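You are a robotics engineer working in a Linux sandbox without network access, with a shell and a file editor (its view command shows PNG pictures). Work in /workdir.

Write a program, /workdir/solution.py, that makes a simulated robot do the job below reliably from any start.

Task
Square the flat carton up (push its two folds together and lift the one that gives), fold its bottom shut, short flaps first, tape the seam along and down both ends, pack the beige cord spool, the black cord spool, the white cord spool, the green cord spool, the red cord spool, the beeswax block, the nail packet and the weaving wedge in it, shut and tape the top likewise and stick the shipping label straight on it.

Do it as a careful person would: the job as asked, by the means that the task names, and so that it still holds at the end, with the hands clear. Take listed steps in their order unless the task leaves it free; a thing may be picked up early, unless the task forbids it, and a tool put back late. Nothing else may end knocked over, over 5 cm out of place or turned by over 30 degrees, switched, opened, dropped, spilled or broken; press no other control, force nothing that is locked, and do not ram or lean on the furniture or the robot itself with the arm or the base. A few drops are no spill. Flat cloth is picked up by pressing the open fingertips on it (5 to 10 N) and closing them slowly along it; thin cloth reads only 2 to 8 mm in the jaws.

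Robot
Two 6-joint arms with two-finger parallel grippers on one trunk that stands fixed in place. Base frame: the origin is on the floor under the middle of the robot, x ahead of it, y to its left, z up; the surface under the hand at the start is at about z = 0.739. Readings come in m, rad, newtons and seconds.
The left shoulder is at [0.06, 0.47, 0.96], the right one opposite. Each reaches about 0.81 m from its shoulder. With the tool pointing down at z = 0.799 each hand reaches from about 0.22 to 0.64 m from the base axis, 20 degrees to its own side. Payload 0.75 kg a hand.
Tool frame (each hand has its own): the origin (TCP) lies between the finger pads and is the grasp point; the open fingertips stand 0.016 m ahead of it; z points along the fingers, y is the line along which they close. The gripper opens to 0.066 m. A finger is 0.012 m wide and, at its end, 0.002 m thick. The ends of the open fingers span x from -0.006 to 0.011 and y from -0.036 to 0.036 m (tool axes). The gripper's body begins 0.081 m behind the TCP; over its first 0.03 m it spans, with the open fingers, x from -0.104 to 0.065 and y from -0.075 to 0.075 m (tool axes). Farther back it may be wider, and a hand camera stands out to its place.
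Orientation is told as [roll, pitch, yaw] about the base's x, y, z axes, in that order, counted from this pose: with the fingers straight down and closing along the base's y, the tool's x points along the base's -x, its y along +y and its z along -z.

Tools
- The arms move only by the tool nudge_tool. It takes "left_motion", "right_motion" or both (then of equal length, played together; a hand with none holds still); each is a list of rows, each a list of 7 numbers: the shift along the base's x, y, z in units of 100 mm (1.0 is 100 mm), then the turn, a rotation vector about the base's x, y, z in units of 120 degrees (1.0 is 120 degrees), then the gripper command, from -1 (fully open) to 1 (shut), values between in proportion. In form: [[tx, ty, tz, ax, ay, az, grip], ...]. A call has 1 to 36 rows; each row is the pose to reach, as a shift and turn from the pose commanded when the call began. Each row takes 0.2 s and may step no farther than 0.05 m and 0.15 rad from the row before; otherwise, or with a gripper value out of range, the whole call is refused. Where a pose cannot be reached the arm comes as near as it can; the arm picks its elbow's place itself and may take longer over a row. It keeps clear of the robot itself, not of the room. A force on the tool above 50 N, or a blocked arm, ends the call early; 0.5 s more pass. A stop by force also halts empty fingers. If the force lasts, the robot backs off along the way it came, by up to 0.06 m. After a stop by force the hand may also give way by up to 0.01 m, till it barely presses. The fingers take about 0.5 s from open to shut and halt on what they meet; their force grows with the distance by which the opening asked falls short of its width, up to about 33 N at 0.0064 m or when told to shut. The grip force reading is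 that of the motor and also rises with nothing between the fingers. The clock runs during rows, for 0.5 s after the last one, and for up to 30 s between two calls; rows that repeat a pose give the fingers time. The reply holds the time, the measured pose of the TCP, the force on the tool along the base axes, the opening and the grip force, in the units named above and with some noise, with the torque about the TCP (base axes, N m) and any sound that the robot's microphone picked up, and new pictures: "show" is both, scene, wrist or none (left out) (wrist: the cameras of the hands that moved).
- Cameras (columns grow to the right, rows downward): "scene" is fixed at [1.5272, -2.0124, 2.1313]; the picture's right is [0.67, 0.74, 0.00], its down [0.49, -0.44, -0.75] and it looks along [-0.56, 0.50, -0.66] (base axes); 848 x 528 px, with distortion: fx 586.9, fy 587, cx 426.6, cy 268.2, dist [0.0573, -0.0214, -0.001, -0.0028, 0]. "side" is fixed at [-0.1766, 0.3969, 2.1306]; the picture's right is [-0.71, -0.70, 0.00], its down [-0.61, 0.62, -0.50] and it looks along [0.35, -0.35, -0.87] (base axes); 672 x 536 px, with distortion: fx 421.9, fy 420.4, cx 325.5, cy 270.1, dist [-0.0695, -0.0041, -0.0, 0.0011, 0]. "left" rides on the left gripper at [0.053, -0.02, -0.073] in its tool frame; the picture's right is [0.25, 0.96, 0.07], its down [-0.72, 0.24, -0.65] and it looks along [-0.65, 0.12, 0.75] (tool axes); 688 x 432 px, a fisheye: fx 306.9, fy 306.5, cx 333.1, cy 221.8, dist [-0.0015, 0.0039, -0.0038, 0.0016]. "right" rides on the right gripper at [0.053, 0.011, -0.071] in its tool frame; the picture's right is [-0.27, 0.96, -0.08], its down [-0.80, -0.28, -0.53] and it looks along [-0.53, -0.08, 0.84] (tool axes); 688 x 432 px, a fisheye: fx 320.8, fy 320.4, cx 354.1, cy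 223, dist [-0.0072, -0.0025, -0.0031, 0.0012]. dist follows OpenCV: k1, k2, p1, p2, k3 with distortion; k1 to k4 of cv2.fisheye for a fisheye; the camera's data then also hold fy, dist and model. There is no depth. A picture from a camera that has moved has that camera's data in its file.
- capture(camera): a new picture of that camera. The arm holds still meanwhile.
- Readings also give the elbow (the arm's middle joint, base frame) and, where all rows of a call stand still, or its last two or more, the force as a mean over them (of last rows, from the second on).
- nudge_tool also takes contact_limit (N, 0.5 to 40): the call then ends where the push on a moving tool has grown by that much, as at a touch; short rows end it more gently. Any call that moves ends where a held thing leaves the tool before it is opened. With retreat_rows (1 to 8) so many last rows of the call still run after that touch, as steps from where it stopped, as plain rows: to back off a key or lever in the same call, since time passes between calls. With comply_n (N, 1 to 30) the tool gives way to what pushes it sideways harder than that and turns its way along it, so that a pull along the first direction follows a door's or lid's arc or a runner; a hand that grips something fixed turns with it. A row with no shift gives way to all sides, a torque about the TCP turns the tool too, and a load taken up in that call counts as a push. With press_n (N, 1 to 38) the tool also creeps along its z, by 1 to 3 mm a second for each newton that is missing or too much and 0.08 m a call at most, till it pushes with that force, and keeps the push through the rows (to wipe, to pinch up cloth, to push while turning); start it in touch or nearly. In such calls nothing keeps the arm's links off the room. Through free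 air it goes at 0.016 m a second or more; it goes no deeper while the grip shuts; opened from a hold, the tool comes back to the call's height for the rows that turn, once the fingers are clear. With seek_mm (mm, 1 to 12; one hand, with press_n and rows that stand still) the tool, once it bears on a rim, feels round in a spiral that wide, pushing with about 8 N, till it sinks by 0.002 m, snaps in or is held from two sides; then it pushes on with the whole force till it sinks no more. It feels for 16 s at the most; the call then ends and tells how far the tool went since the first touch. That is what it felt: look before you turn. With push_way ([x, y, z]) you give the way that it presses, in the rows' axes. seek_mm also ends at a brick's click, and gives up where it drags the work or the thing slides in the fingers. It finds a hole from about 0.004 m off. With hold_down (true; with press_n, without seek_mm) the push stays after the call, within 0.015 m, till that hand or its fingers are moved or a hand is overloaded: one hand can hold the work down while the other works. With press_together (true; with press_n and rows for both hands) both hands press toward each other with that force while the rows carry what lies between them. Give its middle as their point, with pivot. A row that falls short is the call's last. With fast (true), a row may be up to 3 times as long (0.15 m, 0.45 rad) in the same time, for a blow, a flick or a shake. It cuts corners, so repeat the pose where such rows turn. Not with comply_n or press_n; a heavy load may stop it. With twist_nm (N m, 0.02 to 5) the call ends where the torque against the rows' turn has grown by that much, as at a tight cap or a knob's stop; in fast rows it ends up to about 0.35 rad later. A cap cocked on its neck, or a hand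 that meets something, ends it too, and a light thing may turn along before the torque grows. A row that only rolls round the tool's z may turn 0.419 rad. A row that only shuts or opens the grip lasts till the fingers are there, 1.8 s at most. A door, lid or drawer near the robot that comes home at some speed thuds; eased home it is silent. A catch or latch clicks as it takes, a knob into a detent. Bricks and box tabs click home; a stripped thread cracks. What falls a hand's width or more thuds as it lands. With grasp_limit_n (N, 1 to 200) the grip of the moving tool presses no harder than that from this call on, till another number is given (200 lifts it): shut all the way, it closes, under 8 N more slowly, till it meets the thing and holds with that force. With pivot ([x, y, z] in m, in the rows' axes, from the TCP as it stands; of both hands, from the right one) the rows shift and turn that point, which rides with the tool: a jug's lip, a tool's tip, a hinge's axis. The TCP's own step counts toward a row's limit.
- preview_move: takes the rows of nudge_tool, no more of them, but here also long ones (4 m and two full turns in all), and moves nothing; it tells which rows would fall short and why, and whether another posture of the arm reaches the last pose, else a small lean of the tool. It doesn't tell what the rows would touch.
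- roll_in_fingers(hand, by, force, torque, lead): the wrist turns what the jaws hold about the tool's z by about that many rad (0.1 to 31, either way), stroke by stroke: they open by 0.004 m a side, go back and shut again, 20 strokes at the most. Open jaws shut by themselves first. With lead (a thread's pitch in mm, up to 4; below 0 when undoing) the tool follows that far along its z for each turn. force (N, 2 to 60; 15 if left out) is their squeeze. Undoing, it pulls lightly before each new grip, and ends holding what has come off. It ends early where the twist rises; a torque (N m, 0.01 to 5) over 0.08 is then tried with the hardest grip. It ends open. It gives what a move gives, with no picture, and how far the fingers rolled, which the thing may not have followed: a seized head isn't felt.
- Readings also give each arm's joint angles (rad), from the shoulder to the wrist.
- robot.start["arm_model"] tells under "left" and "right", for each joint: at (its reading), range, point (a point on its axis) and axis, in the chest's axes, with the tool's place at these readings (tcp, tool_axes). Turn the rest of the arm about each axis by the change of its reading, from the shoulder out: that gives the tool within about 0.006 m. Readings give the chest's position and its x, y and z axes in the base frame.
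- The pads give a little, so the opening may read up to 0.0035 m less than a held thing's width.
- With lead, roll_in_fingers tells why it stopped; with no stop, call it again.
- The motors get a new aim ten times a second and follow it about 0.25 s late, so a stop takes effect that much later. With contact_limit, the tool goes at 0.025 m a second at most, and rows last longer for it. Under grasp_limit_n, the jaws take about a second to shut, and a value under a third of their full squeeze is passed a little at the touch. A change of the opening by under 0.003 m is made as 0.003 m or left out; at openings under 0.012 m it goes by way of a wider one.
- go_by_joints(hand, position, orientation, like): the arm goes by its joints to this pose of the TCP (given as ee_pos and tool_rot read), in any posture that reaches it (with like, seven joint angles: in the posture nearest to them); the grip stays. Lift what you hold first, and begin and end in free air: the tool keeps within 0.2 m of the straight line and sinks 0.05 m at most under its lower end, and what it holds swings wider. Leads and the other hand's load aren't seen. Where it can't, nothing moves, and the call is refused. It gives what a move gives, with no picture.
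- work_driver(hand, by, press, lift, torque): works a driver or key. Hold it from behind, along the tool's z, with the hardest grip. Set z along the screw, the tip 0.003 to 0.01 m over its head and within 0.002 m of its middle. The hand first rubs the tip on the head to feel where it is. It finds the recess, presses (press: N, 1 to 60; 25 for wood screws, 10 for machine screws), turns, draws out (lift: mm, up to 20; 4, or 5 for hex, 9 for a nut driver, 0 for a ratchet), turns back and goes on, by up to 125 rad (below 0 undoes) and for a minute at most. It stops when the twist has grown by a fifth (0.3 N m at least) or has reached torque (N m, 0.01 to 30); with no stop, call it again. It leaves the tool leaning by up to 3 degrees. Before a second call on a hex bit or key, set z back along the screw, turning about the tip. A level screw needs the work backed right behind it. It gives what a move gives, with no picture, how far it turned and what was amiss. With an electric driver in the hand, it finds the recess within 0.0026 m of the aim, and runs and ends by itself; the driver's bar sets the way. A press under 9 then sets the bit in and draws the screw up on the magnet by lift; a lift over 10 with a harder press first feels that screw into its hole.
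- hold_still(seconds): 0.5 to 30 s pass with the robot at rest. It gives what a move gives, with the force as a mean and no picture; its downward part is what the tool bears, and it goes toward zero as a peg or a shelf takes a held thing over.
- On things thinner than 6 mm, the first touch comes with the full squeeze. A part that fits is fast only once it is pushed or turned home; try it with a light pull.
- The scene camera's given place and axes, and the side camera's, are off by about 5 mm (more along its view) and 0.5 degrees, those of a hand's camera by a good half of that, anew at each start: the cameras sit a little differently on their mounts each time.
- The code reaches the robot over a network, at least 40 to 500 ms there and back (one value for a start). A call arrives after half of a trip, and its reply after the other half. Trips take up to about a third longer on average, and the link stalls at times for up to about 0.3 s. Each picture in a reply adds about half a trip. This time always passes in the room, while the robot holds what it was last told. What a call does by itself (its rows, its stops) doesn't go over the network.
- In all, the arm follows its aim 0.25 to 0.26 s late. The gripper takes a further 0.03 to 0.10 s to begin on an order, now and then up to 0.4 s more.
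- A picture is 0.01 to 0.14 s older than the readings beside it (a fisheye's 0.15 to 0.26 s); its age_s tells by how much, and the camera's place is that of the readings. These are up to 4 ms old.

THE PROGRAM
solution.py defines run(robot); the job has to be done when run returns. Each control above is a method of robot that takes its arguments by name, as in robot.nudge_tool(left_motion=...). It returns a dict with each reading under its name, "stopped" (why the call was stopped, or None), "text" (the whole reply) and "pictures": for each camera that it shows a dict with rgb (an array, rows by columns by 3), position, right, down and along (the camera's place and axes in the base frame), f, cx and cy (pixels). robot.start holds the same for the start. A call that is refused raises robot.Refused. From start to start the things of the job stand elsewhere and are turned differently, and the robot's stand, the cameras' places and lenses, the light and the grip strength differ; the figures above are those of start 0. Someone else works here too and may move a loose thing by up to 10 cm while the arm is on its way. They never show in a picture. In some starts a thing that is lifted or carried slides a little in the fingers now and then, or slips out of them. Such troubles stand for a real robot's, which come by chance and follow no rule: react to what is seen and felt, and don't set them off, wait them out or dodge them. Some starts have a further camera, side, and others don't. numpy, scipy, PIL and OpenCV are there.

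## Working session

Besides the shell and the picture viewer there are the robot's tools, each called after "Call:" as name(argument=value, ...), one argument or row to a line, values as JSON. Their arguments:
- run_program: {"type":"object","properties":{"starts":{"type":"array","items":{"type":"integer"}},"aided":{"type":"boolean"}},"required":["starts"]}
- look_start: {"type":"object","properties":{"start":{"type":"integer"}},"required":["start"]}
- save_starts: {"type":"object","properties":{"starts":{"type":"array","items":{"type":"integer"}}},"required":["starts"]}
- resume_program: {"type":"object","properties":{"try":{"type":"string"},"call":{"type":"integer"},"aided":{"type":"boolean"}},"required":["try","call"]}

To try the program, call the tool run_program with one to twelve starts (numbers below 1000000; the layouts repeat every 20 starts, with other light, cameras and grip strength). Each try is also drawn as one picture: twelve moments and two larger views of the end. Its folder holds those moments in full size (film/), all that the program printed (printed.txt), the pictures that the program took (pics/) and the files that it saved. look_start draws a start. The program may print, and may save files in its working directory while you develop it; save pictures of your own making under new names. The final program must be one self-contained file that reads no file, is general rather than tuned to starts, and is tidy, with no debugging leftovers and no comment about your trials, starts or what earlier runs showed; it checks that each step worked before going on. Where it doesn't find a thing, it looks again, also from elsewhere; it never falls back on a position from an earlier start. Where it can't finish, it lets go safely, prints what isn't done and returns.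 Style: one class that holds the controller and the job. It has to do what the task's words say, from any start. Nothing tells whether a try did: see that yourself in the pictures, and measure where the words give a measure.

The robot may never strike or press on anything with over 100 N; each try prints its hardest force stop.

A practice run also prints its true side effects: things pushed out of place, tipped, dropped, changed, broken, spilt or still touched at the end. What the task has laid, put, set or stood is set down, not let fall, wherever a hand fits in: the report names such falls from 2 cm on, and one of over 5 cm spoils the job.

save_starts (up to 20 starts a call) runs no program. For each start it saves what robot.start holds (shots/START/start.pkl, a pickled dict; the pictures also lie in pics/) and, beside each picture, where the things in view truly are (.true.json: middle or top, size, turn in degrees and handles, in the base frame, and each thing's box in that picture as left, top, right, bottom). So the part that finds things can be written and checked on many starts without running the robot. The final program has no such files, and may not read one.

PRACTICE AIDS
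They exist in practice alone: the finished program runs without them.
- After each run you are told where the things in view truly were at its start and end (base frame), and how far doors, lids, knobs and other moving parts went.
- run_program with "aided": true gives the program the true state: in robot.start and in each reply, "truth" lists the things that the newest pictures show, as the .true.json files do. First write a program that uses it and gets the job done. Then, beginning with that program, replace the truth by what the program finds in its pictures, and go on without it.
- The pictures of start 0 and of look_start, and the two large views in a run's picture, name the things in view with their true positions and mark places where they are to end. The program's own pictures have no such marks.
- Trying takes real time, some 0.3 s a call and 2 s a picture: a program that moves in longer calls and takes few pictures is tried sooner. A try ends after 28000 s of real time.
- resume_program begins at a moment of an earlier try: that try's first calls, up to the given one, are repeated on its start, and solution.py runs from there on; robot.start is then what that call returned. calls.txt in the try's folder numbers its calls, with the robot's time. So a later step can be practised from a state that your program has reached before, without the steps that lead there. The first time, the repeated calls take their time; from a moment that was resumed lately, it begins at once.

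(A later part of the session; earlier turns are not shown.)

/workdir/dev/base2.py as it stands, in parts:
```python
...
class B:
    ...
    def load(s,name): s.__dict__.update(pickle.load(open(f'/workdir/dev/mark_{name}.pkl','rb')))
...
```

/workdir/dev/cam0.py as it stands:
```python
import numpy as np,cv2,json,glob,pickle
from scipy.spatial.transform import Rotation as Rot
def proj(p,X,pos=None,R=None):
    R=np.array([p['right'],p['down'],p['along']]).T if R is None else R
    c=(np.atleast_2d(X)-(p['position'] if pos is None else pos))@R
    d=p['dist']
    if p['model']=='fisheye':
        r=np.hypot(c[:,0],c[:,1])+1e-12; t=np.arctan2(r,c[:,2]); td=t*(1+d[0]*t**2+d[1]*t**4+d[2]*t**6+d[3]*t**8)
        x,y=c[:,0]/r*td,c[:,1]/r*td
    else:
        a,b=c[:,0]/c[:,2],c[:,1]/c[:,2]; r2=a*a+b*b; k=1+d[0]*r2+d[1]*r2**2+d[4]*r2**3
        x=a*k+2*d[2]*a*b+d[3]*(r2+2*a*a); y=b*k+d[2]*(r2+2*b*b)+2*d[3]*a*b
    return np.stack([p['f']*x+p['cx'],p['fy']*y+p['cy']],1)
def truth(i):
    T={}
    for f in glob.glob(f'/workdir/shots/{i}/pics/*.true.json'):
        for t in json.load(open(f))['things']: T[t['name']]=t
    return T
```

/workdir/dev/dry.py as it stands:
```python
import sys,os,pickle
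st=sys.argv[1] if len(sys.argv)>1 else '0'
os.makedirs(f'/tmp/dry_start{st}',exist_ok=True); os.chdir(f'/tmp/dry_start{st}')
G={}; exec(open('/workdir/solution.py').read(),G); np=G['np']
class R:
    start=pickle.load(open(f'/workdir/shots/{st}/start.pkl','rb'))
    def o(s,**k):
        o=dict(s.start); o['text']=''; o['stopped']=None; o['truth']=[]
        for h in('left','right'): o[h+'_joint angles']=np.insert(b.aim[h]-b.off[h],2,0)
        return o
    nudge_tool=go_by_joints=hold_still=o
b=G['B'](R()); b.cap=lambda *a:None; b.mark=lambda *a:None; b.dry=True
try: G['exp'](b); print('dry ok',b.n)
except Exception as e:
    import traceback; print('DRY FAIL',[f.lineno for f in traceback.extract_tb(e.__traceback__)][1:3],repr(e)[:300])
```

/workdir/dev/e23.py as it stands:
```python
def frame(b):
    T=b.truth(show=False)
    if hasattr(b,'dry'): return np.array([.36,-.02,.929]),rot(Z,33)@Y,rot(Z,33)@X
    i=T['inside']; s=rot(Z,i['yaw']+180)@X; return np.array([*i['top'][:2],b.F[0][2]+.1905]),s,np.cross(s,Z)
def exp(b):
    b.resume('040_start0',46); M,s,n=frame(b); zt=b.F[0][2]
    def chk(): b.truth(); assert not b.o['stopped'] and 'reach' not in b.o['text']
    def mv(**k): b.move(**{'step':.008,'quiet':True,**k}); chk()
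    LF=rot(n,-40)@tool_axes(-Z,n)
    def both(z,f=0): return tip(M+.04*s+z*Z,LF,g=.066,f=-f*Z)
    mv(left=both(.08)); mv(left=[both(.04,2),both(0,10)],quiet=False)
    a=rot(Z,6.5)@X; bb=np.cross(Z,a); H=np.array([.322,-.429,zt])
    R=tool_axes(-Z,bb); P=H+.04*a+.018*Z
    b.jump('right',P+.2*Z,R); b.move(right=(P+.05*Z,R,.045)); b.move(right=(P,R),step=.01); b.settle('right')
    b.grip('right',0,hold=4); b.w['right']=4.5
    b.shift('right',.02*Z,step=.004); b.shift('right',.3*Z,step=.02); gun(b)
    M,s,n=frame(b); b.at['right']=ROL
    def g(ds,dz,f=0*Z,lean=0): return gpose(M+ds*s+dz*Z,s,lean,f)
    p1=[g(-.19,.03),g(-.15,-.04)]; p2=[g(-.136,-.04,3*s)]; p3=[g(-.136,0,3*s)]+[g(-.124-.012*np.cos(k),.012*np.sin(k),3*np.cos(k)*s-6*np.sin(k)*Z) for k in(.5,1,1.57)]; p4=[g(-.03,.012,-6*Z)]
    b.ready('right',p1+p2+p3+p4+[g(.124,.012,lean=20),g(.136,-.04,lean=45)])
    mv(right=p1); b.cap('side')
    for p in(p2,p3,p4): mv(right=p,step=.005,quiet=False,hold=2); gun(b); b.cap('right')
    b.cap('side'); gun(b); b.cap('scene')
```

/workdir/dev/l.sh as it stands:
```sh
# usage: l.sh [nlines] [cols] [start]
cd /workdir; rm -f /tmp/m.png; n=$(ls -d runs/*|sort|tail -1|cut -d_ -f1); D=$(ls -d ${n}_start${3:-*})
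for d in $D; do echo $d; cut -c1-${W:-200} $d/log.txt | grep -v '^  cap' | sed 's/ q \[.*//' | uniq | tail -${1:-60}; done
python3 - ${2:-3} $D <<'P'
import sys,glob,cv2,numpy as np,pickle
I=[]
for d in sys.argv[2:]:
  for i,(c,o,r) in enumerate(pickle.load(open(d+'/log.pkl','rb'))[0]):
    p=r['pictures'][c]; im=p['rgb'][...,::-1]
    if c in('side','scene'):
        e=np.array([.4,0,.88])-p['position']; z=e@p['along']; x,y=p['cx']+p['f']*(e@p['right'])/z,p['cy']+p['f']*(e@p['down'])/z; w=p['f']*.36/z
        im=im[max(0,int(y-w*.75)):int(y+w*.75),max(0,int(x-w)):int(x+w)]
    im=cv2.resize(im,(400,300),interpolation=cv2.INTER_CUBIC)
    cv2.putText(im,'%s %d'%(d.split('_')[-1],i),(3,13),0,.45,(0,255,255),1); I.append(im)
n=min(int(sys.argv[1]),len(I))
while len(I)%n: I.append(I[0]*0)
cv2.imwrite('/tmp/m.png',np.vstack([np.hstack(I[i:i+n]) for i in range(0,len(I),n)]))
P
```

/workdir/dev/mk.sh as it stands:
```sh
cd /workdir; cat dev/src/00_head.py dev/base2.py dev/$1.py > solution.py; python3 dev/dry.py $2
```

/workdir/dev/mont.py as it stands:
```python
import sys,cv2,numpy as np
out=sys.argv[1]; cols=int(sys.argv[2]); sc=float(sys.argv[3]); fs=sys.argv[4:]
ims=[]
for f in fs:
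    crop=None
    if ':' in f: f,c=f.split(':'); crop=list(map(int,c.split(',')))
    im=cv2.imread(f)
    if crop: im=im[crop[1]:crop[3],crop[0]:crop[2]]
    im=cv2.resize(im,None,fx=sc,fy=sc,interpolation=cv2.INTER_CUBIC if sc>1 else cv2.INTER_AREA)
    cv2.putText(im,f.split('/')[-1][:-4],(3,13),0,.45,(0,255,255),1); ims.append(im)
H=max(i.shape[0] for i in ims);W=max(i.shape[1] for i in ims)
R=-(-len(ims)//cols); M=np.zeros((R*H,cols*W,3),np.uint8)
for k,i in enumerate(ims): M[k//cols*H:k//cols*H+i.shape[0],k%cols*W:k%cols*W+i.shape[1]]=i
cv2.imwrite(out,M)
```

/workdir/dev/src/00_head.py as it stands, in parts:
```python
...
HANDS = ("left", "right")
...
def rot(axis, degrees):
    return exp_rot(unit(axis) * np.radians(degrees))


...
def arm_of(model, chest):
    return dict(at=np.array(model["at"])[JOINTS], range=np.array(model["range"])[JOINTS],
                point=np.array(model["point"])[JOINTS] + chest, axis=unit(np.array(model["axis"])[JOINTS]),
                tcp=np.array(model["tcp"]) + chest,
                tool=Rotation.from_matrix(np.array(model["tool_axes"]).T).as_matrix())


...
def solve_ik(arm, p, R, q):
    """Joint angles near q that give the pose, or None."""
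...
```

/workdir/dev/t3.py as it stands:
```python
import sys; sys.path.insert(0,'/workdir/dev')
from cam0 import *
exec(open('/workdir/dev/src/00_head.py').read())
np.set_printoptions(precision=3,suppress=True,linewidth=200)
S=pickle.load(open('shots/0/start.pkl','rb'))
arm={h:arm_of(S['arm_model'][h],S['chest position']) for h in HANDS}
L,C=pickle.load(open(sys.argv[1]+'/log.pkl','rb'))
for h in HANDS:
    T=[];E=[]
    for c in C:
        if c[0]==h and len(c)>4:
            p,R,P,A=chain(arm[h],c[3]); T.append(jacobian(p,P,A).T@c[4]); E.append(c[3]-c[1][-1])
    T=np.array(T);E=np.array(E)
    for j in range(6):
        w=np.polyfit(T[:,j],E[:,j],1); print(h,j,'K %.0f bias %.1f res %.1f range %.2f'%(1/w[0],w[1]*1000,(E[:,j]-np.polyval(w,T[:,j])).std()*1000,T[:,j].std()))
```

```bash
cd /workdir; cat > dev/k.py <<'P'
import pickle
exec(open('/workdir/dev/src/00_head.py').read())
np.set_printoptions(precision=3,suppress=True,linewidth=200)
S=pickle.load(open('/workdir/shots/0/start.pkl','rb'))
ARM={h:arm_of(S['arm_model'][h],S['chest position']) for h in HANDS}
def iks(h,p,R):
    sol=[]
    for q4 in(0,1.5,-1.5,2.8,-2.8):
        for q5 in(1,-1):
            for q6 in(-2,0,2):
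                q=solve_ik(ARM[h],p,R,np.array([.5,.4,1.6,q4,q5,q6]))
                if q is not None and not any(np.abs(q-x).max()<.1 for x in sol): sol.append(q)
    return sol
P
python3 - <<'P'
exec(open('/workdir/dev/k.py').read())
for h in HANDS:
    for k,v in ARM[h].items(): print(h,k,v.round(4).tolist())
print(S['arm_model']['right'].keys())
P
```

```text
left at [0.3171, -0.2185, 1.9152, 0.0016, 1.4589, 0.3157]
left range [[-3.0543, 3.0543], [-1.8151, 1.2217], [0.0349, 3.1067], [-3.0543, 3.0543], [-1.8326, 2.1991], [-3.0543, 3.0543]]
left point [[0.0599, 0.4701, 0.9119], [0.0599, 0.4701, 0.9599], [0.0533, 0.4723, 1.2657], [0.2419, 0.4104, 1.2406], [0.3361, 0.3794, 1.228], [0.3347, 0.3797, 1.1233]]
left axis [[0.0, 0.0, -1.0], [0.3119, 0.9501, 0.0], [0.3119, 0.9501, 0.0], [-0.9426, 0.3094, 0.1255], [0.3117, 0.9502, -0.0016], [0.0138, -0.0029, 0.9999]]
left tcp [0.3334, 0.38, 1.0283]
left tool [[-0.9999, 0.0004, -0.013], [0.0004, 1.0, 0.0029], [0.013, 0.0029, -0.9999]]
right at [1.1477, 0.7863, 0.7123, -0.0002, 1.6607, 1.1428]
right range [[-3.0543, 3.0543], [-1.8151, 1.2217], [0.0349, 3.1067], [-3.0543, 3.0543], [-1.8326, 2.1991], [-3.0543, 3.0543]]
right point [[0.0599, -0.4699, 0.9118], [0.0599, -0.4699, 0.9599], [0.1643, -0.2379, 1.1297], [0.2462, -0.0561, 1.1442], [0.2872, 0.0349, 1.1514], [0.2865, 0.0332, 1.0467]]
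right axis [[0.0, 0.0, 1.0], [-0.9118, 0.4106, 0.0], [-0.9118, 0.4106, 0.0], [0.4095, 0.9094, 0.0723], [-0.9118, 0.4106, -0.0001], [-0.0071, -0.0161, -0.9998]]
right tcp [0.2859, 0.0317, 0.9517]
right tool [[-1.0, -0.004, -0.0063], [-0.0039, 0.9999, -0.0161], [0.0064, -0.0161, -0.9999]]
dict_keys(['at', 'range', 'point', 'axis', 'slides', 'tcp', 'tool_axes'])
```

```bash
cd /workdir; python3 - <<'P'
s=open('dev/e23.py').read()
s=s.replace("def g(ds,dz,f=0*Z,lean=0)","def g(ds,dz,f=0*Z,lean=10)").replace("p1=[g(-.19,.03),g(-.15,-.04)]","p1=[g(-.15,.06),g(-.15,-.04)]")
s=s.replace("    a=rot(Z,6.5)","    M[:2]=[.375,.025]; mv(left=both(0,10),quiet=False)\n    a=rot(Z,6.5)").replace("[.36,-.02,.929]","[.37,.02,.929]").replace("+[g(.124,.012,lean=20),g(.136,-.04,lean=45)]","+[g(.124,.012)]")
open('dev/e23.py','w').write(s)
P
sh dev/mk.sh e23; grep '^#\|ready' /tmp/dry_start0/log.txt | tail -5
```

```text
dry ok 60
ready right [ 0.8 -0.   1.2 -2.7  0.4 -1.5] [ 1.4  0.5  2.  -1.7  0.8 -0.5]
#56 r t0 [ 0.463 -0.103  1.184] e [0 0 0] [0. 0. 0.] F [0 0 0] gap66 q [ 0.8 -0.   1.8 -2.3  0.4 -0.9]
#58 r t0 [ 0.455 -0.091  1.084] e [0 0 0] [0. 0. 0.] F [0 0 0] gap66 q [ 0.9  0.1  2.  -2.6  0.6 -0.6]
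#59 r t0 [ 0.449 -0.081  1.136] e [0 0 0] [0. 0. 0.] F [0 0 0] gap66 q [ 0.9  0.1  1.9 -2.4  0.5 -0.8]
#60 r t0 [ 0.398 -0.002  1.136] e [0 0 0] [0. 0. 0.] F [0 0 0] gap66 q [ 1.1  0.2  1.7 -2.1  0.7 -1.1]
```

Call:
resume_program(
  try="040_start0",
  call=46,
  aided=true,
)

```text
start 0: the program ran to its end; ended at 181 s after 11 calls; force stops 0; side effects: mo carton back bottom is still touched; mo carton front bottom is still touched; mo gun is still touched; picture: runs/041_start0/film.png
truly, at the start (base frame, m): flat carton middle [0.435, 0.1, 0.741], turned -93.0 degrees; beige cord spool middle [0.423, 0.411, 0.761], turned -72.0 degrees; flat carton inside top [0.39, 0.102, 0.828], turned -93.0 degrees; black cord spool middle [0.318, 0.325, 0.761], turned -52.0 degrees; white cord spool middle [0.34, 0.416, 0.761], turned 34.0 degrees; green cord spool middle [0.618, 0.433, 0.761], turned 58.0 degrees; red cord spool middle [0.554, 0.403, 0.761], turned 98.0 degrees; beeswax block middle [0.501, 0.32, 0.751], turned -81.0 degrees; nail packet middle [0.411, 0.338, 0.755], turned -13.0 degrees; weaving wedge middle [0.619, 0.325, 0.749], turned -83.0 degrees; shipping label middle [0.565, -0.292, 0.814], turned -93.0 degrees; flat carton back bottom flap middle [0.332, -0.065, 0.751], turned to 0.0 degrees (shut 90.0, open 0.0); flat carton front bottom flap middle [0.341, 0.105, 0.741], turned to 0.0 degrees (shut 90.0, open 0.0); flat carton left bottom flap middle [0.347, 0.14, 0.748], turned to 0.0 degrees (shut 90.0, open 0.0); flat carton back wall middle [0.426, -0.07, 0.751], turned to 178.0 degrees (shut 90.0, open 0.0); flat carton left wall middle [0.436, 0.135, 0.748], turned to 2.0 degrees (shut 90.0, open 0.0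)
truly, at the end (base frame, m): flat carton middle [0.299, -0.025, 0.876], turned -57.0 degrees; beige cord spool middle [0.423, 0.411, 0.761], turned -72.0 degrees; flat carton inside top [0.371, 0.022, 0.92], turned -57.0 degrees; black cord spool middle [0.318, 0.325, 0.761], turned -52.0 degrees; white cord spool middle [0.34, 0.416, 0.761], turned 34.0 degrees; green cord spool middle [0.618, 0.433, 0.761], turned 58.0 degrees; red cord spool middle [0.554, 0.403, 0.761], turned 98.0 degrees; beeswax block middle [0.501, 0.32, 0.751], turned -81.0 degrees; nail packet middle [0.411, 0.338, 0.755], turned -13.0 degrees; weaving wedge middle [0.619, 0.325, 0.749], turned -83.0 degrees; shipping label middle [0.565, -0.293, 0.814], turned -93.0 degrees; flat carton left bottom flap middle [0.329, 0.088, 0.922], turned to 89.7 degrees (shut 90.0, open 0.0); flat carton front bottom flap middle [0.335, -0.001, 0.926], turned to 89.9 degrees (shut 90.0, open 0.0); flat carton back bottom flap middle [0.408, 0.046, 0.926], turned to 90.0 degrees (shut 90.0, open 0.0); red tape gun middle [0.415, -0.399, 1.06], turned 7.0 degrees; flat carton left wall middle [0.305, 0.124, 0.875], turned to 89.8 degrees (shut 90.0, open 0.0)
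truly, parts that move: flat carton back bottom flap turns from 90 (shut) to 0 (open) degrees: 0 at the start, 0 to 90.3 on the way, 90 at the end; flat carton front bottom flap turns from 90 (shut) to 0 (open) degrees: 0 at the start, 0 to 90.3 on the way, 89.9 at the end; flat carton left bottom flap turns from 90 (shut) to 0 (open) degrees: 0 at the start, 0 to 90 on the way, 89.7 at the end; flat carton back wall turns from 90 (shut) to 0 (open) degrees: 178 at the start, 89.5 to 178 on the way, 90.2 at the end; flat carton left wall turns from 90 (shut) to 0 (open) degrees: 2 at the start, 2 to 89.9 on the way, 89.8 at the end; flat carton right bottom flap turns from 90 (shut) to 0 (open) degrees: 91.4 at the start, 87.3 to 91.7 on the way, 87.3 at the end; flat carton right wall turns from 90 (shut) to 0 (open) degrees: 90.5 at the start, 90.5 to 90.5 on the way, 90.5 at the end
```

```bash
cd /workdir; sh dev/l.sh 40 3
```

```text
runs/041_start0
   TRUTH [0.274, -0.071, 0.876] -57.0 90 [0.347, -0.023, 0.92] -57.0 fB=50 bB=46 lB=87 rB=87 lW=90
#48 l t160 [0.321 0.015 0.946] e [ 0 -2  3] [-0.2 -0.3 -0.1] F [-1  2 17] gap65
   TRUTH [0.275, -0.071, 0.876] -57.0 90 [0.347, -0.023, 0.92] -57.0 lB=90 fB=90 bB=90 lW=90 bW=90
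#49 l t162 [0.344 0.061 0.946] e [-5 -3  3] [-0.6 -0.4 -0.8] F [ 2 -5 10] gap65
   TRUTH [0.298, -0.025, 0.876] -57.0 90 [0.371, 0.022, 0.92] -57.0 lB=90 fB=90 bB=90 lW=90 bW=90
#50 r t166 [ 0.361 -0.425  0.959] e [-1  0  2] [-0.1 -0.8  0.2] F [-3  0 -2] gap0
#51 r t168 [ 0.362 -0.427  0.807] e [ 0 -2  0] [-0.4 -0.2 -0.2] F [1 0 3] gap45
#52 r t170 [ 0.363 -0.425  0.758] e [ 1 -1  1] [-0.3 -0.4 -0.3] F [1 0 2] gap45
#53 r t171 [ 0.362 -0.424  0.756] e [ 0  1 -1] [0.1 0.  0.4] F [-1  0  2] gap45
#54 r t174 [ 0.362 -0.424  0.756] e [ 0  0 -1] [0.1 0.  0.3] F [-2  0  2] gap20
#55 r t176 [ 0.358 -0.424  0.777] e [-4  0  0] [0.3 0.8 0.4] F [ 0  0 -9] gap20
#56 r t180 [ 0.36  -0.424  1.078] e [-2  0  1] [0.6 0.1 0.8] F [ 2  0 -7] gap20
   GUN [0.415, -0.399, 1.059] 7.0 32 in tool c [-0.058  0.018  0.019] h [array([ 0.022,  0.002, -0.031])]
ready right [ 0.8  0.   1.2 -2.7  0.4 -1.5] [ 1.4  0.5  2.  -1.7  0.8 -0.5]
.jump(h,*path[0][:2],like=q)
                                                        ~~~~~~^^^^^^^^^^^^^^^^^^^^^^^
  File "solution.py", line 191, in jump
    s.o=s.r.go_by_joints(hand=h,position=list(p),orientation=list(Rotation.from_matrix(R@DOWN).as_euler('xyz')),like=list(np.insert(s.sent[h],2,0))); s.n+=1
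        ~~~~~~~~~~~~~~~~^^^^^^^^^^^^^^^^^^^^^^^^^^^^^^^^^^^^^^^^^^^^^^^^^^^^^^^^^^^^^^^^^^^^^^^^^^^^^^^^^^^^^^^^^^^^^^^^^^^^^^^^^^^^^^^^^^^^^^^^^^^^
           ~~~~~~~~~~~~^^
Refused: it found no way there; nothing moved
Traceback (most recent call last):
  File "<stdin>", line 12, in <module>
ZeroDivisionError: integer modulo by zero
```

View /tmp/m.png

```text
The path /tmp/m.png does not exist. Please provide a valid path.
```

```bash
cd /workdir; cut -c1-170 runs/009_start0/log.txt | head -30; ls runs/009_start0; python3 dev/mont.py /tmp/m.png 2 1 runs/009_start0/c00_right.png runs/009_start0/c01_right.png runs/009_start0/c02_left.png runs/009_start0/c03_right.png; python3 - <<'P'
import json,glob
for s in range(20):
    for f in glob.glob(f'/workdir/shots/{s}/pics/*.true.json'):
        g=[t for t in json.load(open(f))['things'] if 'gun' in t['name']]
        if g: g=g[0]; g.pop('box',0); print(s,g); break
P
```

```text
#1 r t3 [ 0.364 -0.423  0.856] e [ 2  2 -1] [-0.1  0.3 -0.1] F [ 5  1 -2] gap66 q [ 0.2  0.1  2.2 -0.   0.9  0. ]
#2 r t4 [ 0.363 -0.425  0.807] e [1 0 0] [-0.1 -0.2  0.1] F [0 1 2] gap45 q [ 0.1  0.2  2.3 -0.   0.7  0. ]
#3 r t7 [ 0.363 -0.425  0.756] e [ 1  0 -1] [ 0.  -0.3  0.3] F [1 0 2] gap45 q [ 0.1  0.4  2.3 -0.   0.5  0. ]
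#3 r t7 [ 0.363 -0.425  0.756] e [ 1  0 -1] [ 0.  -0.3  0.3] F [1 0 2] gap45 q [ 0.1  0.4  2.3 -0.   0.5  0. ]
  cap 0 right
   TRUTH [0.435, 0.1, 0.741] -93.0 0 [0.39, 0.102, 0.828] -93.0 rW=2 bW=178
   GUN [0.413, -0.401, 0.768] 7.0 0 in tool c [-0.053  0.017 -0.011] h [array([ 0.041,  0.   , -0.012])]
    []
#5 r t10 [ 0.363 -0.424  0.756] e [ 1  0 -1] [ 0.1 -0.3  0.2] F [-1  0  2] gap20 q [0.1 0.4 2.3 0.  0.5 0. ]
   GUN [0.413, -0.4, 0.768] 7.0 0 in tool c [-0.053  0.018 -0.011] h [array([ 0.041,  0.002, -0.012])]
    []
#6 r t12 [ 0.357 -0.425  0.773] e [-5 -1 -4] [-0.1  0.9  0. ] F [  2   0 -10] gap20 q [0.1 0.3 2.3 0.  0.6 0. ]
   GUN [0.408, -0.4, 0.783] 7.0 2 in tool c [-0.053  0.019 -0.01 ] h [array([ 0.04 ,  0.002, -0.012])]
    []
#7 r t15 [ 0.36  -0.424  0.926] e [-2  0 -1] [-0.   0.5  0.4] F [ 1  1 -8] gap20 q [ 0.2 -0.1  2.1  0.   1.1  0. ]
   GUN [0.411, -0.4, 0.932] 7.0 2 in tool c [-0.054  0.018 -0.007] h [array([ 0.04,  0.  , -0.01])]
    []
   GUN [0.411, -0.4, 0.932] 7.0 2 in tool c [-0.054  0.018 -0.007] h [array([ 0.04,  0.  , -0.01])]
    []
#8 r t19 [ 0.36  -0.424  0.926] e [-2  0 -1] [-0.   0.6  0.4] F [ 1  1 -8] gap20 q [ 0.2 -0.1  2.1  0.   1.1  0. ]
  cap 1 right
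   TRUTH [0.435, 0.1, 0.741] -93.0 0 [0.39, 0.102, 0.828] -93.0 rW=2
#10 r t22 [ 0.417 -0.251  1.046] e [-3 -1 -4] [-0.4  0.4  0.2] F [-6 -4 -6] gap20 q [ 0.6  0.2  1.3 -0.   1.6 -0.6]
#11 r t30 [ 0.45  -0.049  1.035] e [  0   1 -15] [-1.6  1.2  0.2] F [ 7  4 -8] gap20 q [0.6 0.4 1.8 2.1 0.9 0.8]
   GUN [0.462, -0.064, 0.985] -178.0 89 in tool c [-0.05   0.016 -0.01 ] h [array([ 0.044,  0.002, -0.012])]
    []
#12 l t34 [0.452 0.138 0.864] e [ 2 -2  4] [ 0.4 -1.1  0.2] F [-1  0  4] gap66 q [ 0.3  0.8  1.8 -1.3 -1.3  0.5]
  cap 2 left
   TRUTH None None None [0.39, 0.102, 0.828] -93.0 lW=2
  cap 3 right
c00_right.png
c01_right.png
c02_left.png
c03_right.png
c04_side.png
calls.txt
film
film.png
log.pkl
log.txt
pics
printed.txt
solution.py
```

View /tmp/m.png

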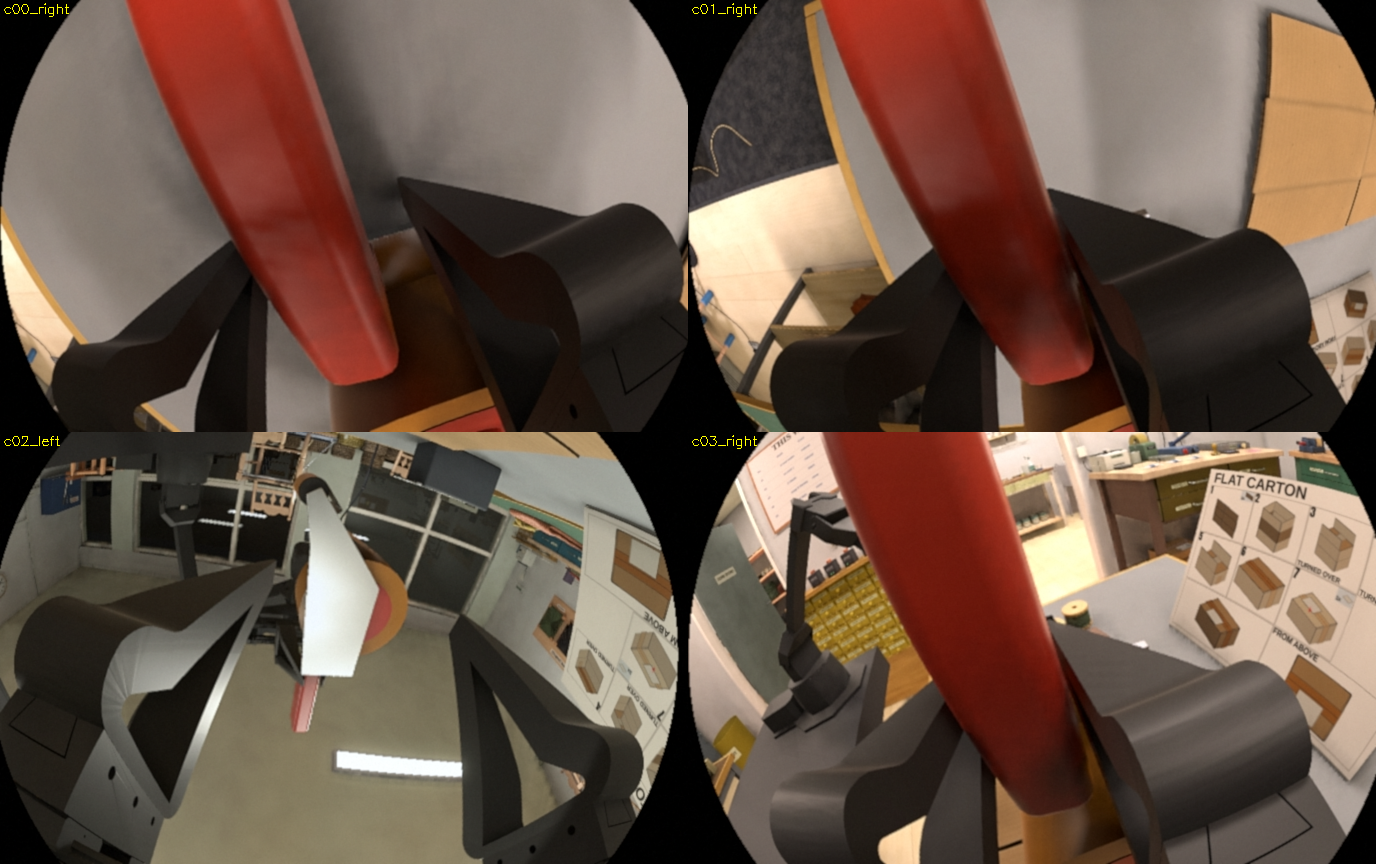

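```bash
cd /workdir
mkdir -p dev/old; cp dev/src/00_head.py dev/old/head2.py; sed -i 's#dev/src/00_head.py#dev/old/head2.py#' dev/mk.sh dev/k.py; grep -l "00_head" dev/*.py
cat > dev/src/00_head.py <<'P'
"""Square up a flat carton, tape its bottom, pack it, tape its top and label it."""
from collections import namedtuple

import cv2
import numpy as np
from scipy.ndimage import map_coordinates
from scipy.optimize import least_squares
from scipy.spatial.transform import Rotation

X, Y, Z = np.eye(3)
DOWN = np.diag([-1.0, 1.0, -1.0])
HANDS = ("left", "right")
SIDE = {"left": 1, "right": -1}

# The arms: link lengths, the upper arm's crank, and the joints' stiffness, sag and friction lag.
JOINTS = [0, 1, 3, 4, 5, 6]
UPPER_ARM, FOREARM, HAND, CRANK = 0.306, 0.3, 0.2, 0.1958
STIFFNESS = np.array([78, 230, 280, 56, 130, 30.0])
SAG = np.array([0, 0.0155, 0.0087, 0, 0, 0])
LAG = np.array([0.0026, 0.012, 0.008, 0.004, 0.0055, 0.003])
OPEN = 0.066
TIP = np.array([0.003, 0, 0.015])

# A way point: the tool's point `at` comes to `point`, and pushes there with the force `push`.
Step = namedtuple("Step", "point R at gap push", defaults=(TIP, None, 0 * Z))


class Trouble(Exception):
    """A step of the job did not work."""


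def unit(v):
    v = np.asarray(v, float)
    return v / np.linalg.norm(v, axis=-1, keepdims=True)


def norm(v):
    return np.linalg.norm(v, axis=-1)


def exp_rot(w):
    return cv2.Rodrigues(np.asarray(w, float))[0]


def log_rot(R):
    return Rotation.from_matrix(R).as_rotvec()


def rot(axis, degrees):
    return exp_rot(unit(axis) * np.radians(degrees))


def tool_axes(z, y):
    """Tool axes with the fingers along z, closing as nearly along y as they can."""
    z = unit(z)
    y = unit(y - z * np.dot(y, z))
    return np.stack([np.cross(y, z), y, z], 1)


P
cat > dev/src/10_arm.py <<'P'
class CartonPacker:
    def __init__(self, robot):
        self.robot = robot
        self.reading = robot.start
        self.set_up_arms(robot.start)

    # ------------------------------------------------------------------ kinematics

    def set_up_arms(self, start):
        model = start["arm_model"]
        self.shoulder = {h: np.array(model[h]["point"][1]) + start["chest position"] for h in HANDS}
        self.range = {h: np.array(model[h]["range"])[JOINTS] for h in HANDS}
        self.offset = {h: np.zeros(6) for h in HANDS}
        self.aim = {h: self.joints(h) for h in HANDS}
        self.sent = dict(self.aim)
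        self.trim = {h: np.zeros(6) for h in HANDS}
        self.lead = {h: np.zeros(6) for h in HANDS}
        self.push = {h: 0 * Z for h in HANDS}
        self.at = {h: TIP for h in HANDS}
        self.gap = {h: OPEN for h in HANDS}
        self.load = {h: (0.0, 0 * Z) for h in HANDS}

    def joints(self, hand):
        return np.array(self.reading[hand + "_joint angles"])[JOINTS] + self.offset[hand]

    def chain(self, hand, q):
        """TCP, tool axes, and a point on and the direction of each joint's axis."""
        mirror = -SIDE[hand]
        waist = exp_rot(mirror * q[0] * Z)
        forearm = waist @ exp_rot((q[1] + q[2]) * Y) @ exp_rot(mirror * q[3] * Z)
        R = forearm @ exp_rot(q[4] * Y) @ exp_rot(mirror * q[5] * Z)
        shoulder = self.shoulder[hand]
        elbow = shoulder + UPPER_ARM * waist @ [np.sin(q[1] + CRANK), 0, np.cos(q[1] + CRANK)]
        wrist = elbow + FOREARM * forearm[:, 2]
        axes = [mirror * Z, waist[:, 1], waist[:, 1], mirror * forearm[:, 2], forearm[:, 1], mirror * R[:, 2]]
        return wrist + HAND * R[:, 2], R, np.array([shoulder, shoulder, elbow, wrist, wrist, wrist]), np.array(axes)

    def solve(self, hand, p, R, bend):
        """Joint angles for a pose with the wrist bent the given way, or None."""
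        mirror = -SIDE[hand]
        d = p - HAND * R[:, 2] - self.shoulder[hand]
        span = norm(d)
        if not 0.1 < span < UPPER_ARM + FOREARM - 0.005:
            return None
        turn = np.arctan2(d[1], d[0])
        slope = np.arccos(d[2] / span)
        upper = slope - np.arccos((UPPER_ARM ** 2 + span ** 2 - FOREARM ** 2) / (2 * UPPER_ARM * span))
        fore = slope + np.arccos((FOREARM ** 2 + span ** 2 - UPPER_ARM ** 2) / (2 * FOREARM * span))
        W = (exp_rot(turn * Z) @ exp_rot(fore * Y)).T @ R
        q = np.array([mirror * turn, upper - CRANK, fore - upper + CRANK,
                      mirror * np.arctan2(bend * W[1, 2], bend * W[0, 2]), bend * np.arccos(min(W[2, 2], 1)),
                      mirror * np.arctan2(bend * W[2, 1], -bend * W[2, 0])])
        low, high = self.range[hand].T + self.offset[hand]
        return q if np.all((low + 0.02 < q) & (q < high - 0.02)) else None

    def pose(self, hand):
        return self.chain(hand, self.joints(hand))[:2]

    def here(self, hand, shift=0 * Z, **changes):
        """The step that the hand was last sent to, shifted."""
        p, R = self.chain(hand, self.aim[hand])[:2]
        return Step(p + R @ self.at[hand] + shift, R, self.at[hand])._replace(**changes)

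    def line(self, hand, q, step, rows):
        """Joint angles along the straight way from q to a step."""
        p, R = self.chain(hand, q)[:2]
        start, turn, way = p + R @ step.at, log_rot(step.R @ R.T), [q]
        for k in np.arange(1, rows + 1) / rows:
            turned = exp_rot(k * turn) @ R
            way.append(self.solve(hand, start + k * (step.point - start) - turned @ step.at, turned, np.sign(q[4])))
            if way[-1] is None or np.abs(way[-1] - way[-2]).max() > 0.8:
                raise Trouble(f"the {hand} arm cannot reach {np.round(step.point, 3)}")
        return way[1:]

    def rows_needed(self, hand, q, step, speed, spin):
        p, R = self.chain(hand, q)[:2]
        return int(max(norm(step.point - p - R @ step.at) / (0.2 * speed), norm(step.point - step.R @ step.at - p) / 0.035,
                       norm(log_rot(step.R @ R.T)) / (0.2 * spin)) + 1)

    def posture(self, hand, steps):
        """Joint angles for the first step from which the arm can follow all the others."""
        found = []
        for bend in (1, -1):
            way = [self.solve(hand, steps[0].point - steps[0].R @ steps[0].at, steps[0].R, bend)]
            if way[0] is None:
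                continue
            try:
                for step in steps[1:]:
                    way += self.line(hand, way[-1], step, self.rows_needed(hand, way[-1], step, 0.1, 0.5))
            except Trouble:
                continue
            found.append(way[0])
        if not found:
            raise Trouble(f"the {hand} arm has no posture for the way from {np.round(steps[0].point, 3)}")
        return min(found, key=lambda q: np.abs(q - self.aim[hand]).sum())

    # ------------------------------------------------------------------ motion

    def command(self, hand, q):
        """The pose to ask for, so that the soft joints come to q against friction, load and push."""
        p, R, points, axes = self.chain(hand, q)
        weight, centre = self.load[hand]
        torque = np.cross(axes, p + R @ self.at[hand] - points) @ self.push[hand]
        torque += np.cross(axes, p + R @ centre - points)[:, 2] * weight
        self.lead[hand] = np.clip(self.lead[hand] + 3 * (q - self.aim[hand]), -LAG, LAG)
        self.aim[hand] = q
        self.sent[hand] = np.clip(q - self.offset[hand] + self.trim[hand] + self.lead[hand] - SAG + torque / STIFFNESS,
                                  *self.range[hand].T)
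        return self.chain(hand, self.sent[hand])[:2]

    def play(self, ways, **options):
        """Play rows of (joint angles, gap, push, point of push) for one hand or both."""
        for first in range(0, max(map(len, ways.values())), 36):
            motions = {}
            for hand, way in ways.items():
                p0, R0 = self.chain(hand, self.sent[hand])[:2]
                rows = motions[hand + "_motion"] = []
                for q, self.gap[hand], self.push[hand], self.at[hand] in way[first:first + 36]:
                    p, R = self.command(hand, q)
                    rows.append([*(p - p0) * 10, *log_rot(R @ R0.T) / np.radians(120), 1 - 2 * self.gap[hand] / OPEN])
            self.reading = self.robot.nudge_tool(**motions, **options)
            if self.reading["stopped"] or "out of reach" in self.reading["text"]:
                for hand in ways:
                    self.aim[hand], self.trim[hand], self.push[hand] = self.joints(hand), np.zeros(6), 0 * Z
                    self.sent[hand] = self.aim[hand] - self.offset[hand]
                raise Trouble(self.reading["stopped"] or "a move fell short")

    def move(self, left=None, right=None, speed=0.05, spin=0.5, hold=0, **options):
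        """Straight moves through steps; the hands reach steps of the same number together."""
        steps = {h: s if isinstance(s, list) else [s] for h, s in zip(HANDS, (left, right)) if s is not None}
        ways = {h: [(self.aim[h], self.gap[h], self.push[h], self.at[h])] for h in steps}
        for k in range(max(map(len, steps.values()))):
            goals = {h: s[min(k, len(s) - 1)] for h, s in steps.items()}
            rows = max(max(self.rows_needed(h, ways[h][-1][0], s, speed, spin), int(norm(s.push - ways[h][-1][2]) / 3) + 1)
                       for h, s in goals.items())
            for hand, step in goals.items():
                q, gap, push, _ = ways[hand][-1]
                ways[hand] += [(q, gap if step.gap is None else step.gap, push + (step.push - push) * (i + 1) / rows, step.at)
                               for i, q in enumerate(self.line(hand, q, step, rows))]
        self.play({h: way[1:] + way[-1:] * hold for h, way in ways.items()}, **options)

    def hop(self, hand, q):
        """One move by the joints, after which the commanded pose is known exactly."""
        self.trim[hand], self.push[hand] = np.zeros(6), 0 * Z
        p, R = self.command(hand, q)
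        self.reading = self.robot.go_by_joints(hand=hand, position=list(p), like=list(np.insert(self.sent[hand], 2, 0)),
                                               orientation=list(Rotation.from_matrix(R @ DOWN).as_euler("xyz")))

    def swing(self, hand, q, pace=1.0):
        """Move all joints evenly to q; the stretch where the wrist is straight goes by the joints."""
        start = self.aim[hand]
        if start[4] * q[4] < 0:
            before, after = np.clip(np.sort((np.array([-0.25, 0.25]) - start[4]) / (q[4] - start[4])), 0, 1)
            if before > 0:
                self.swing(hand, start + before * (q - start), pace)
            for k in np.linspace(before, after, 2 + int((after - before) * np.abs(q - start).max() / 1.5))[1:]:
                self.hop(hand, start + k * (q - start))
            start = self.aim[hand]
            if after == 1:
                return
        poses = [self.chain(hand, start + k * (q - start)) for k in np.linspace(0, 1, 11)]
        rows = int(10 / pace * max(max(norm(a[0] - b[0]) / 0.035, norm(log_rot(a[1] @ b[1].T)) / 0.11)
                                   for a, b in zip(poses, poses[1:])) + 1)
        self.play({hand: [(start + k / rows * (q - start), self.gap[hand], 0 * Z, self.at[hand]) for k in range(1, rows + 1)]})

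    def ready(self, hand, steps, pace=1.0):
        """Swing through free air to the first of the steps."""
        self.at[hand] = steps[0].at
        if steps[0].gap is not None:
            self.gap[hand] = steps[0].gap
        self.swing(hand, self.posture(hand, steps), pace)

    def settle(self, *hands, within=0.0015):
        """Take out what friction has left between the aim and the joints."""
        for _ in range(4):
            off = [h for h in hands if norm(self.miss(h)) > within]
            if not off:
                return
            for hand in off:
                self.trim[hand] = self.trim[hand] + np.clip(self.aim[hand] - self.joints(hand), -0.03, 0.03)
            self.play({h: [(self.aim[h], self.gap[h], self.push[h], self.at[h])] * 2 for h in off})

    def miss(self, hand):
        """How far the hand's working point is from where it was sent."""
        p, R = self.pose(hand)
        return p + R @ self.at[hand] - self.here(hand).point

    def grip(self, hand, gap, hold=3, **options):
        self.play({hand: [(self.aim[hand], gap, self.push[hand], self.at[hand])] * hold}, **options)
        return self.reading[hand + "_finger_gap"]

P
cat > dev/base3.py <<'P'

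import pickle, os, time, sys, copy
np.set_printoptions(precision=3,suppress=True,linewidth=200)
LOG=open('log.txt','w',buffering=1)
def log(*a): print(*a,file=LOG)
STATE={}; PICS=[]
class Link:
    def __init__(s,r,b): s.r=r; s.b=b; s.start=r.start; s.Refused=getattr(r,'Refused',Trouble)
    def __getattr__(s,name):
        def f(**k):
            b=s.b; o=getattr(s.r,name)(**k); b.n+=1
            if 'truth' in o: b.T={t['name'].replace('flat carton ',''):t for t in o['truth'] or []}
            if name=='capture':
                c=k['camera']; PICS.append((c,{k:v for k,v in b.reading.items() if k!='pictures'},o))
            else:
                b.reading=o
                for l in o['text'].split('\n'):
                    if l and not l.startswith(('left_','right_','time','chest','left joints allow','right joints allow','stops so far')): log('   TEXT #%d:'%b.n,l)
            b.keep(); return o
        return f
class B(CartonPacker):
    def __init__(s,robot):
        s.n=0; s.dry=hasattr(robot,'dry'); s.st=int(os.getcwd().split('start')[-1].split('_')[0])
        S=robot.start
        if 'arm_model' not in S:
            S['arm_model']=pickle.load(open(f'/workdir/shots/{s.st%20}/start.pkl','rb'))['arm_model']
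        if 'left_joint angles' not in S: S.update({k:v for k,v in pickle.load(open(f'/workdir/shots/{s.st%20}/start.pkl','rb')).items() if k not in S})
        s.T={t['name'].replace('flat carton ',''):t for t in S.get('truth') or []}
        super().__init__(Link(robot,s))
    def calib(s):
        C=pickle.load(open('/workdir/dev/calib.pkl','rb'))[s.st]; s.offset={h:C[h][:6] for h in HANDS}; s.F=C['F']; s.table=s.F[0][2]
        s.aim={h:s.joints(h) for h in HANDS}
    def keep(s): STATE[s.n]=copy.deepcopy({k:v for k,v in s.__dict__.items() if k not in('robot','reading','dry','views')}|{'reading':{k:v for k,v in s.reading.items() if k!='pictures'}})
    def resume(s,run,n):
        d=pickle.load(open(f'/workdir/runs/{run}/state.pkl','rb'))[n]
        if 'off' in d:
            d['offset']=d.pop('off'); d['load']={h:(d['w'][h],d['com']) for h in HANDS}; d['table']=d['F'][0][2]
        s.__dict__.update(d)
    def say(s,*hs):
        for h in hs:
            p,R=s.pose(h); log('#%d'%s.n,h[0],'t%.0f'%s.reading['time'],p+R@s.at[h],'e',(s.miss(h)*1000).round().astype(int),np.degrees(log_rot(R@s.here(h).R.T)).round(1),'F',np.round(s.reading[h+'_wrist_force']).astype(int),'gap%.0f'%(s.reading[h+'_finger_gap']*1000),'q',s.joints(h).round(1))
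    def mv(s,**k): s.move(**k); s.say(*[h for h in HANDS if h in k]); s.truth()
    def cap(s,*cs):
        for c in cs:
            if not s.dry: s.robot.capture(camera=c)
    def truth(s):
        T=s.T; c=T.get('flat carton',{}); i=T.get('inside',{})
        log('   TRUTH',c.get('tilt'),i.get('top'),i.get('yaw'),' '.join('%s=%.0f'%(n[0]+n.split()[1][0].upper(),t['now']) for n,t in T.items() if 'now' in t and abs(t['now'])>.5))
        for k,t in T.items():
            if 'tape' in k and 'gun' not in k: log('   ',t)
    def gun(s):
        g=s.T.get('red tape gun')
        if g:
            p,R=s.pose('right'); log('   GUN',g['centre'],g['yaw'],g['tilt'],'in tool c',R.T@(g['centre']-p),'h',*[R.T@(np.array(h)-p) for h in g.get('handles',[])])
def run(robot):
    b=B(robot)
    try: exp(b); log('END',b.n)
    except Exception as e:
        import traceback; log('FAIL #%d'%b.n,[(f.name,f.lineno) for f in traceback.extract_tb(e.__traceback__)][1:],repr(e)[:300])
    finally:
        if not b.dry:
            pickle.dump(STATE,open('state.pkl','wb')); pickle.dump((PICS,[]),open('log.pkl','wb'))
            for i,(c,_,o) in enumerate(PICS): cv2.imwrite('c%02d_%s.png'%(i,c),o['pictures'][c]['rgb'][...,::-1])
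P
cat > dev/dry3.py <<'P'
import sys,os,pickle
st=sys.argv[1] if len(sys.argv)>1 else '0'
os.makedirs(f'/tmp/dry_start{st}',exist_ok=True); os.chdir(f'/tmp/dry_start{st}')
G={}; exec(compile(open('/workdir/solution.py').read(),'solution.py','exec'),G); np=G['np']; BB=[]
class R:
    dry=True; start=pickle.load(open(f'/workdir/shots/{st}/start.pkl','rb'))
    def o(s,**k):
        b=BB[0]; o=dict(s.start); o['text']=''; o['stopped']=None; o.pop('truth',0)
        for h in('left','right'):
            o[h+'_joint angles']=np.insert(b.aim[h]-b.offset[h],2,0)
            if h+'_motion' in k:
                r=np.r_[np.zeros((1,7)),k[h+'_motion']]; Rs=[G['exp_rot'](x[3:6]*np.radians(120)) for x in r]
                assert np.linalg.norm(np.diff(r[:,:3],axis=0),axis=1).max()<.5 and max(np.linalg.norm(G['log_rot'](a@c.T)) for a,c in zip(Rs,Rs[1:]))<.15,'row too long'
        return o
    nudge_tool=go_by_joints=hold_still=o
e=G['exp']
def exp(b): BB.append(b); e(b)
G['exp']=exp; G['run'](R()); print('dry',open('log.txt').read().split('\n')[-2])
P
cat > dev/mk3.sh <<'P'
cd /workdir; cat dev/src/[0-8]*.py dev/base3.py dev/$1.py > solution.py; python3 dev/dry3.py $2
P
sed -i 's/^n=min(int/if not I: I=[np.zeros((8,8,3),np.uint8)]\nn=min(int/' dev/l.sh
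cat > dev/f1.py <<'P'
ROL=np.array([-.181,-.0375,-.013])
def frame(b):
    if 'inside' not in b.T: return np.array([.371,.022,.929]),rot(Z,33)@Y,rot(Z,33)@X
    i=b.T['inside']; s=rot(Z,i['yaw']+180)@X; return np.array([*i['top'][:2],b.table+.1905]),s,np.cross(s,Z)
def exp(b):
    b.resume('041_start0',51); zt=b.table
    a=rot(Z,6.5)@X; bb=np.cross(Z,a); H=np.array([.322,-.429,zt])
    R=tool_axes(-Z,bb); P=H+.05*a+.017*Z+.001*bb
    b.move(right=[Step(P+.05*Z,R,0*Z),Step(P,R,0*Z)]); b.settle('right'); b.say('right'); b.gun(); b.cap('right')
    b.grip('right',0,hold=6); b.gun()
    b.move(right=b.here('right',.02*Z),speed=.015); b.load['right']=(4.5,np.array([-.05,.01,-.008])); b.move(right=b.here('right',.25*Z)); b.gun()
    M,s,n=frame(b)
    def g(ds,dz,f=0*Z,lean=10): return Step(M+ds*s+dz*Z,rot(-n,lean)@tool_axes(n,-s),ROL,0,f)
    p1=[g(-.15,.06),g(-.15,-.04)]; p2=[g(-.136,-.04,3*s)]; p3=[g(-.136,0,3*s)]+[g(-.124-.012*np.cos(k),.012*np.sin(k),3*np.cos(k)*s-6*np.sin(k)*Z) for k in(.5,1,1.57)]; p4=[g(-.03,.012,-6*Z)]
    p0=g(-.22,.06); p0=p0._replace(R=rot(Z,-25)@p0.R)
    b.ready('right',[p0]+p1+p2+p3+p4+[g(.124,.012)],.6); b.say('right'); b.gun()
    b.mv(right=p1); b.cap('side'); b.gun()
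    for p in(p2,p3,p4): b.mv(right=p,speed=.025,hold=2); b.gun(); b.cap('left')
    b.cap('side')
P
sh dev/mk3.sh f1;  grep '^#' /tmp/dry_start0/log.txt
```

```text
dev/t1.py
dev/t2.py
dev/t3.py
dev/v.py
dry END 61
#52 r t0 [ 0.372 -0.422  0.756] e [0 0 0] [0. 0. 0.] F [0 0 0] gap66 q [0.2 0.4 2.2 0.  0.5 0. ]
#57 r t0 [ 0.491 -0.163  0.989] e [0 0 0] [0. 0. 0.] F [0 0 0] gap66 q [ 0.8  0.1  1.8 -1.9  0.7 -1.3]
#58 r t0 [ 0.453 -0.104  0.889] e [0 0 0] [0. 0. 0.] F [0 0 0] gap66 q [ 0.8  0.2  2.  -2.7  0.7 -0.5]
#59 r t0 [ 0.445 -0.092  0.889] e [0 0 0] [0. 0. 0.] F [0 0 0] gap66 q [ 0.9  0.2  2.  -2.7  0.7 -0.6]
#60 r t0 [ 0.439 -0.082  0.941] e [0 0 0] [0. 0. 0.] F [0 0 0] gap66 q [ 0.9  0.1  1.9 -2.5  0.5 -0.8]
#61 r t0 [ 0.387 -0.003  0.941] e [0 0 0] [0. 0. 0.] F [0 0 0] gap66 q [ 1.1  0.2  1.7 -2.1  0.7 -1.1]
```

```bash
cd /workdir; sed -i 's#dev/src/00_head.py#dev/old/head2.py#;s#src/00_head.py#old/head2.py#' dev/t1.py dev/t2.py dev/t3.py dev/v.py
```

```text
(no output)
```

Call:
resume_program(
  try="041_start0",
  call=51,
  aided=true,
)

```text
start 0: the program ran to its end; ended at 189 s after 9 calls; force stops 0; side effects: mo carton back bottom is still touched; mo carton front bottom is still touched; picture: runs/042_start0/film.png
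truly, at the start (base frame, m): flat carton middle [0.435, 0.1, 0.741], turned -93.0 degrees; beige cord spool middle [0.423, 0.411, 0.761], turned -72.0 degrees; flat carton inside top [0.39, 0.102, 0.828], turned -93.0 degrees; black cord spool middle [0.318, 0.325, 0.761], turned -52.0 degrees; white cord spool middle [0.34, 0.416, 0.761], turned 34.0 degrees; green cord spool middle [0.618, 0.433, 0.761], turned 58.0 degrees; red cord spool middle [0.554, 0.403, 0.761], turned 98.0 degrees; beeswax block middle [0.501, 0.32, 0.751], turned -81.0 degrees; nail packet middle [0.411, 0.338, 0.755], turned -13.0 degrees; weaving wedge middle [0.619, 0.325, 0.749], turned -83.0 degrees; shipping label middle [0.565, -0.292, 0.814], turned -93.0 degrees; flat carton back bottom flap middle [0.332, -0.065, 0.751], turned to 0.0 degrees (shut 90.0, open 0.0); flat carton front bottom flap middle [0.341, 0.105, 0.741], turned to 0.0 degrees (shut 90.0, open 0.0); flat carton left bottom flap middle [0.347, 0.14, 0.748], turned to 0.0 degrees (shut 90.0, open 0.0); flat carton back wall middle [0.426, -0.07, 0.751], turned to 178.0 degrees (shut 90.0, open 0.0); flat carton left wall middle [0.436, 0.135, 0.748], turned to 2.0 degrees (shut 90.0, open 0.0)
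truly, at the end (base frame, m): flat carton middle [0.301, -0.024, 0.876], turned -56.0 degrees; beige cord spool middle [0.423, 0.411, 0.761], turned -72.0 degrees; flat carton inside top [0.373, 0.024, 0.92], turned -56.0 degrees; black cord spool middle [0.318, 0.325, 0.761], turned -52.0 degrees; white cord spool middle [0.34, 0.416, 0.761], turned 34.0 degrees; green cord spool middle [0.618, 0.433, 0.761], turned 58.0 degrees; red cord spool middle [0.554, 0.403, 0.761], turned 98.0 degrees; beeswax block middle [0.501, 0.32, 0.751], turned -81.0 degrees; nail packet middle [0.411, 0.338, 0.755], turned -13.0 degrees; weaving wedge middle [0.619, 0.325, 0.749], turned -83.0 degrees; shipping label middle [0.565, -0.293, 0.814], turned -93.0 degrees; flat carton left bottom flap middle [0.329, 0.089, 0.922], turned to 89.7 degrees (shut 90.0, open 0.0); flat carton front bottom flap middle [0.337, 0.0, 0.926], turned to 90.0 degrees (shut 90.0, open 0.0); flat carton back bottom flap middle [0.41, 0.048, 0.926], turned to 90.0 degrees (shut 90.0, open 0.0); flat carton left wall middle [0.306, 0.125, 0.875], turned to 89.5 degrees (shut 90.0, open 0.0); flat carton back wall middle [0.446, 0.072, 0.875], turned to 90.5 degrees (shut 90.0, open 0.0)
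truly, parts that move: flat carton back bottom flap turns from 90 (shut) to 0 (open) degrees: 0 at the start, 0 to 90.3 on the way, 90 at the end; flat carton front bottom flap turns from 90 (shut) to 0 (open) degrees: 0 at the start, 0 to 90.3 on the way, 90 at the end; flat carton left bottom flap turns from 90 (shut) to 0 (open) degrees: 0 at the start, 0 to 90 on the way, 89.7 at the end; flat carton back wall turns from 90 (shut) to 0 (open) degrees: 178 at the start, 90.1 to 178 on the way, 90.5 at the end; flat carton left wall turns from 90 (shut) to 0 (open) degrees: 2 at the start, 2 to 89.9 on the way, 89.5 at the end; flat carton right bottom flap turns from 90 (shut) to 0 (open) degrees: 87.3 at the start, 87.3 to 89.7 on the way, 89.7 at the end; flat carton right wall turns from 90 (shut) to 0 (open) degrees: 89.8 at the start, 89.5 to 89.8 on the way, 89.5 at the end
```

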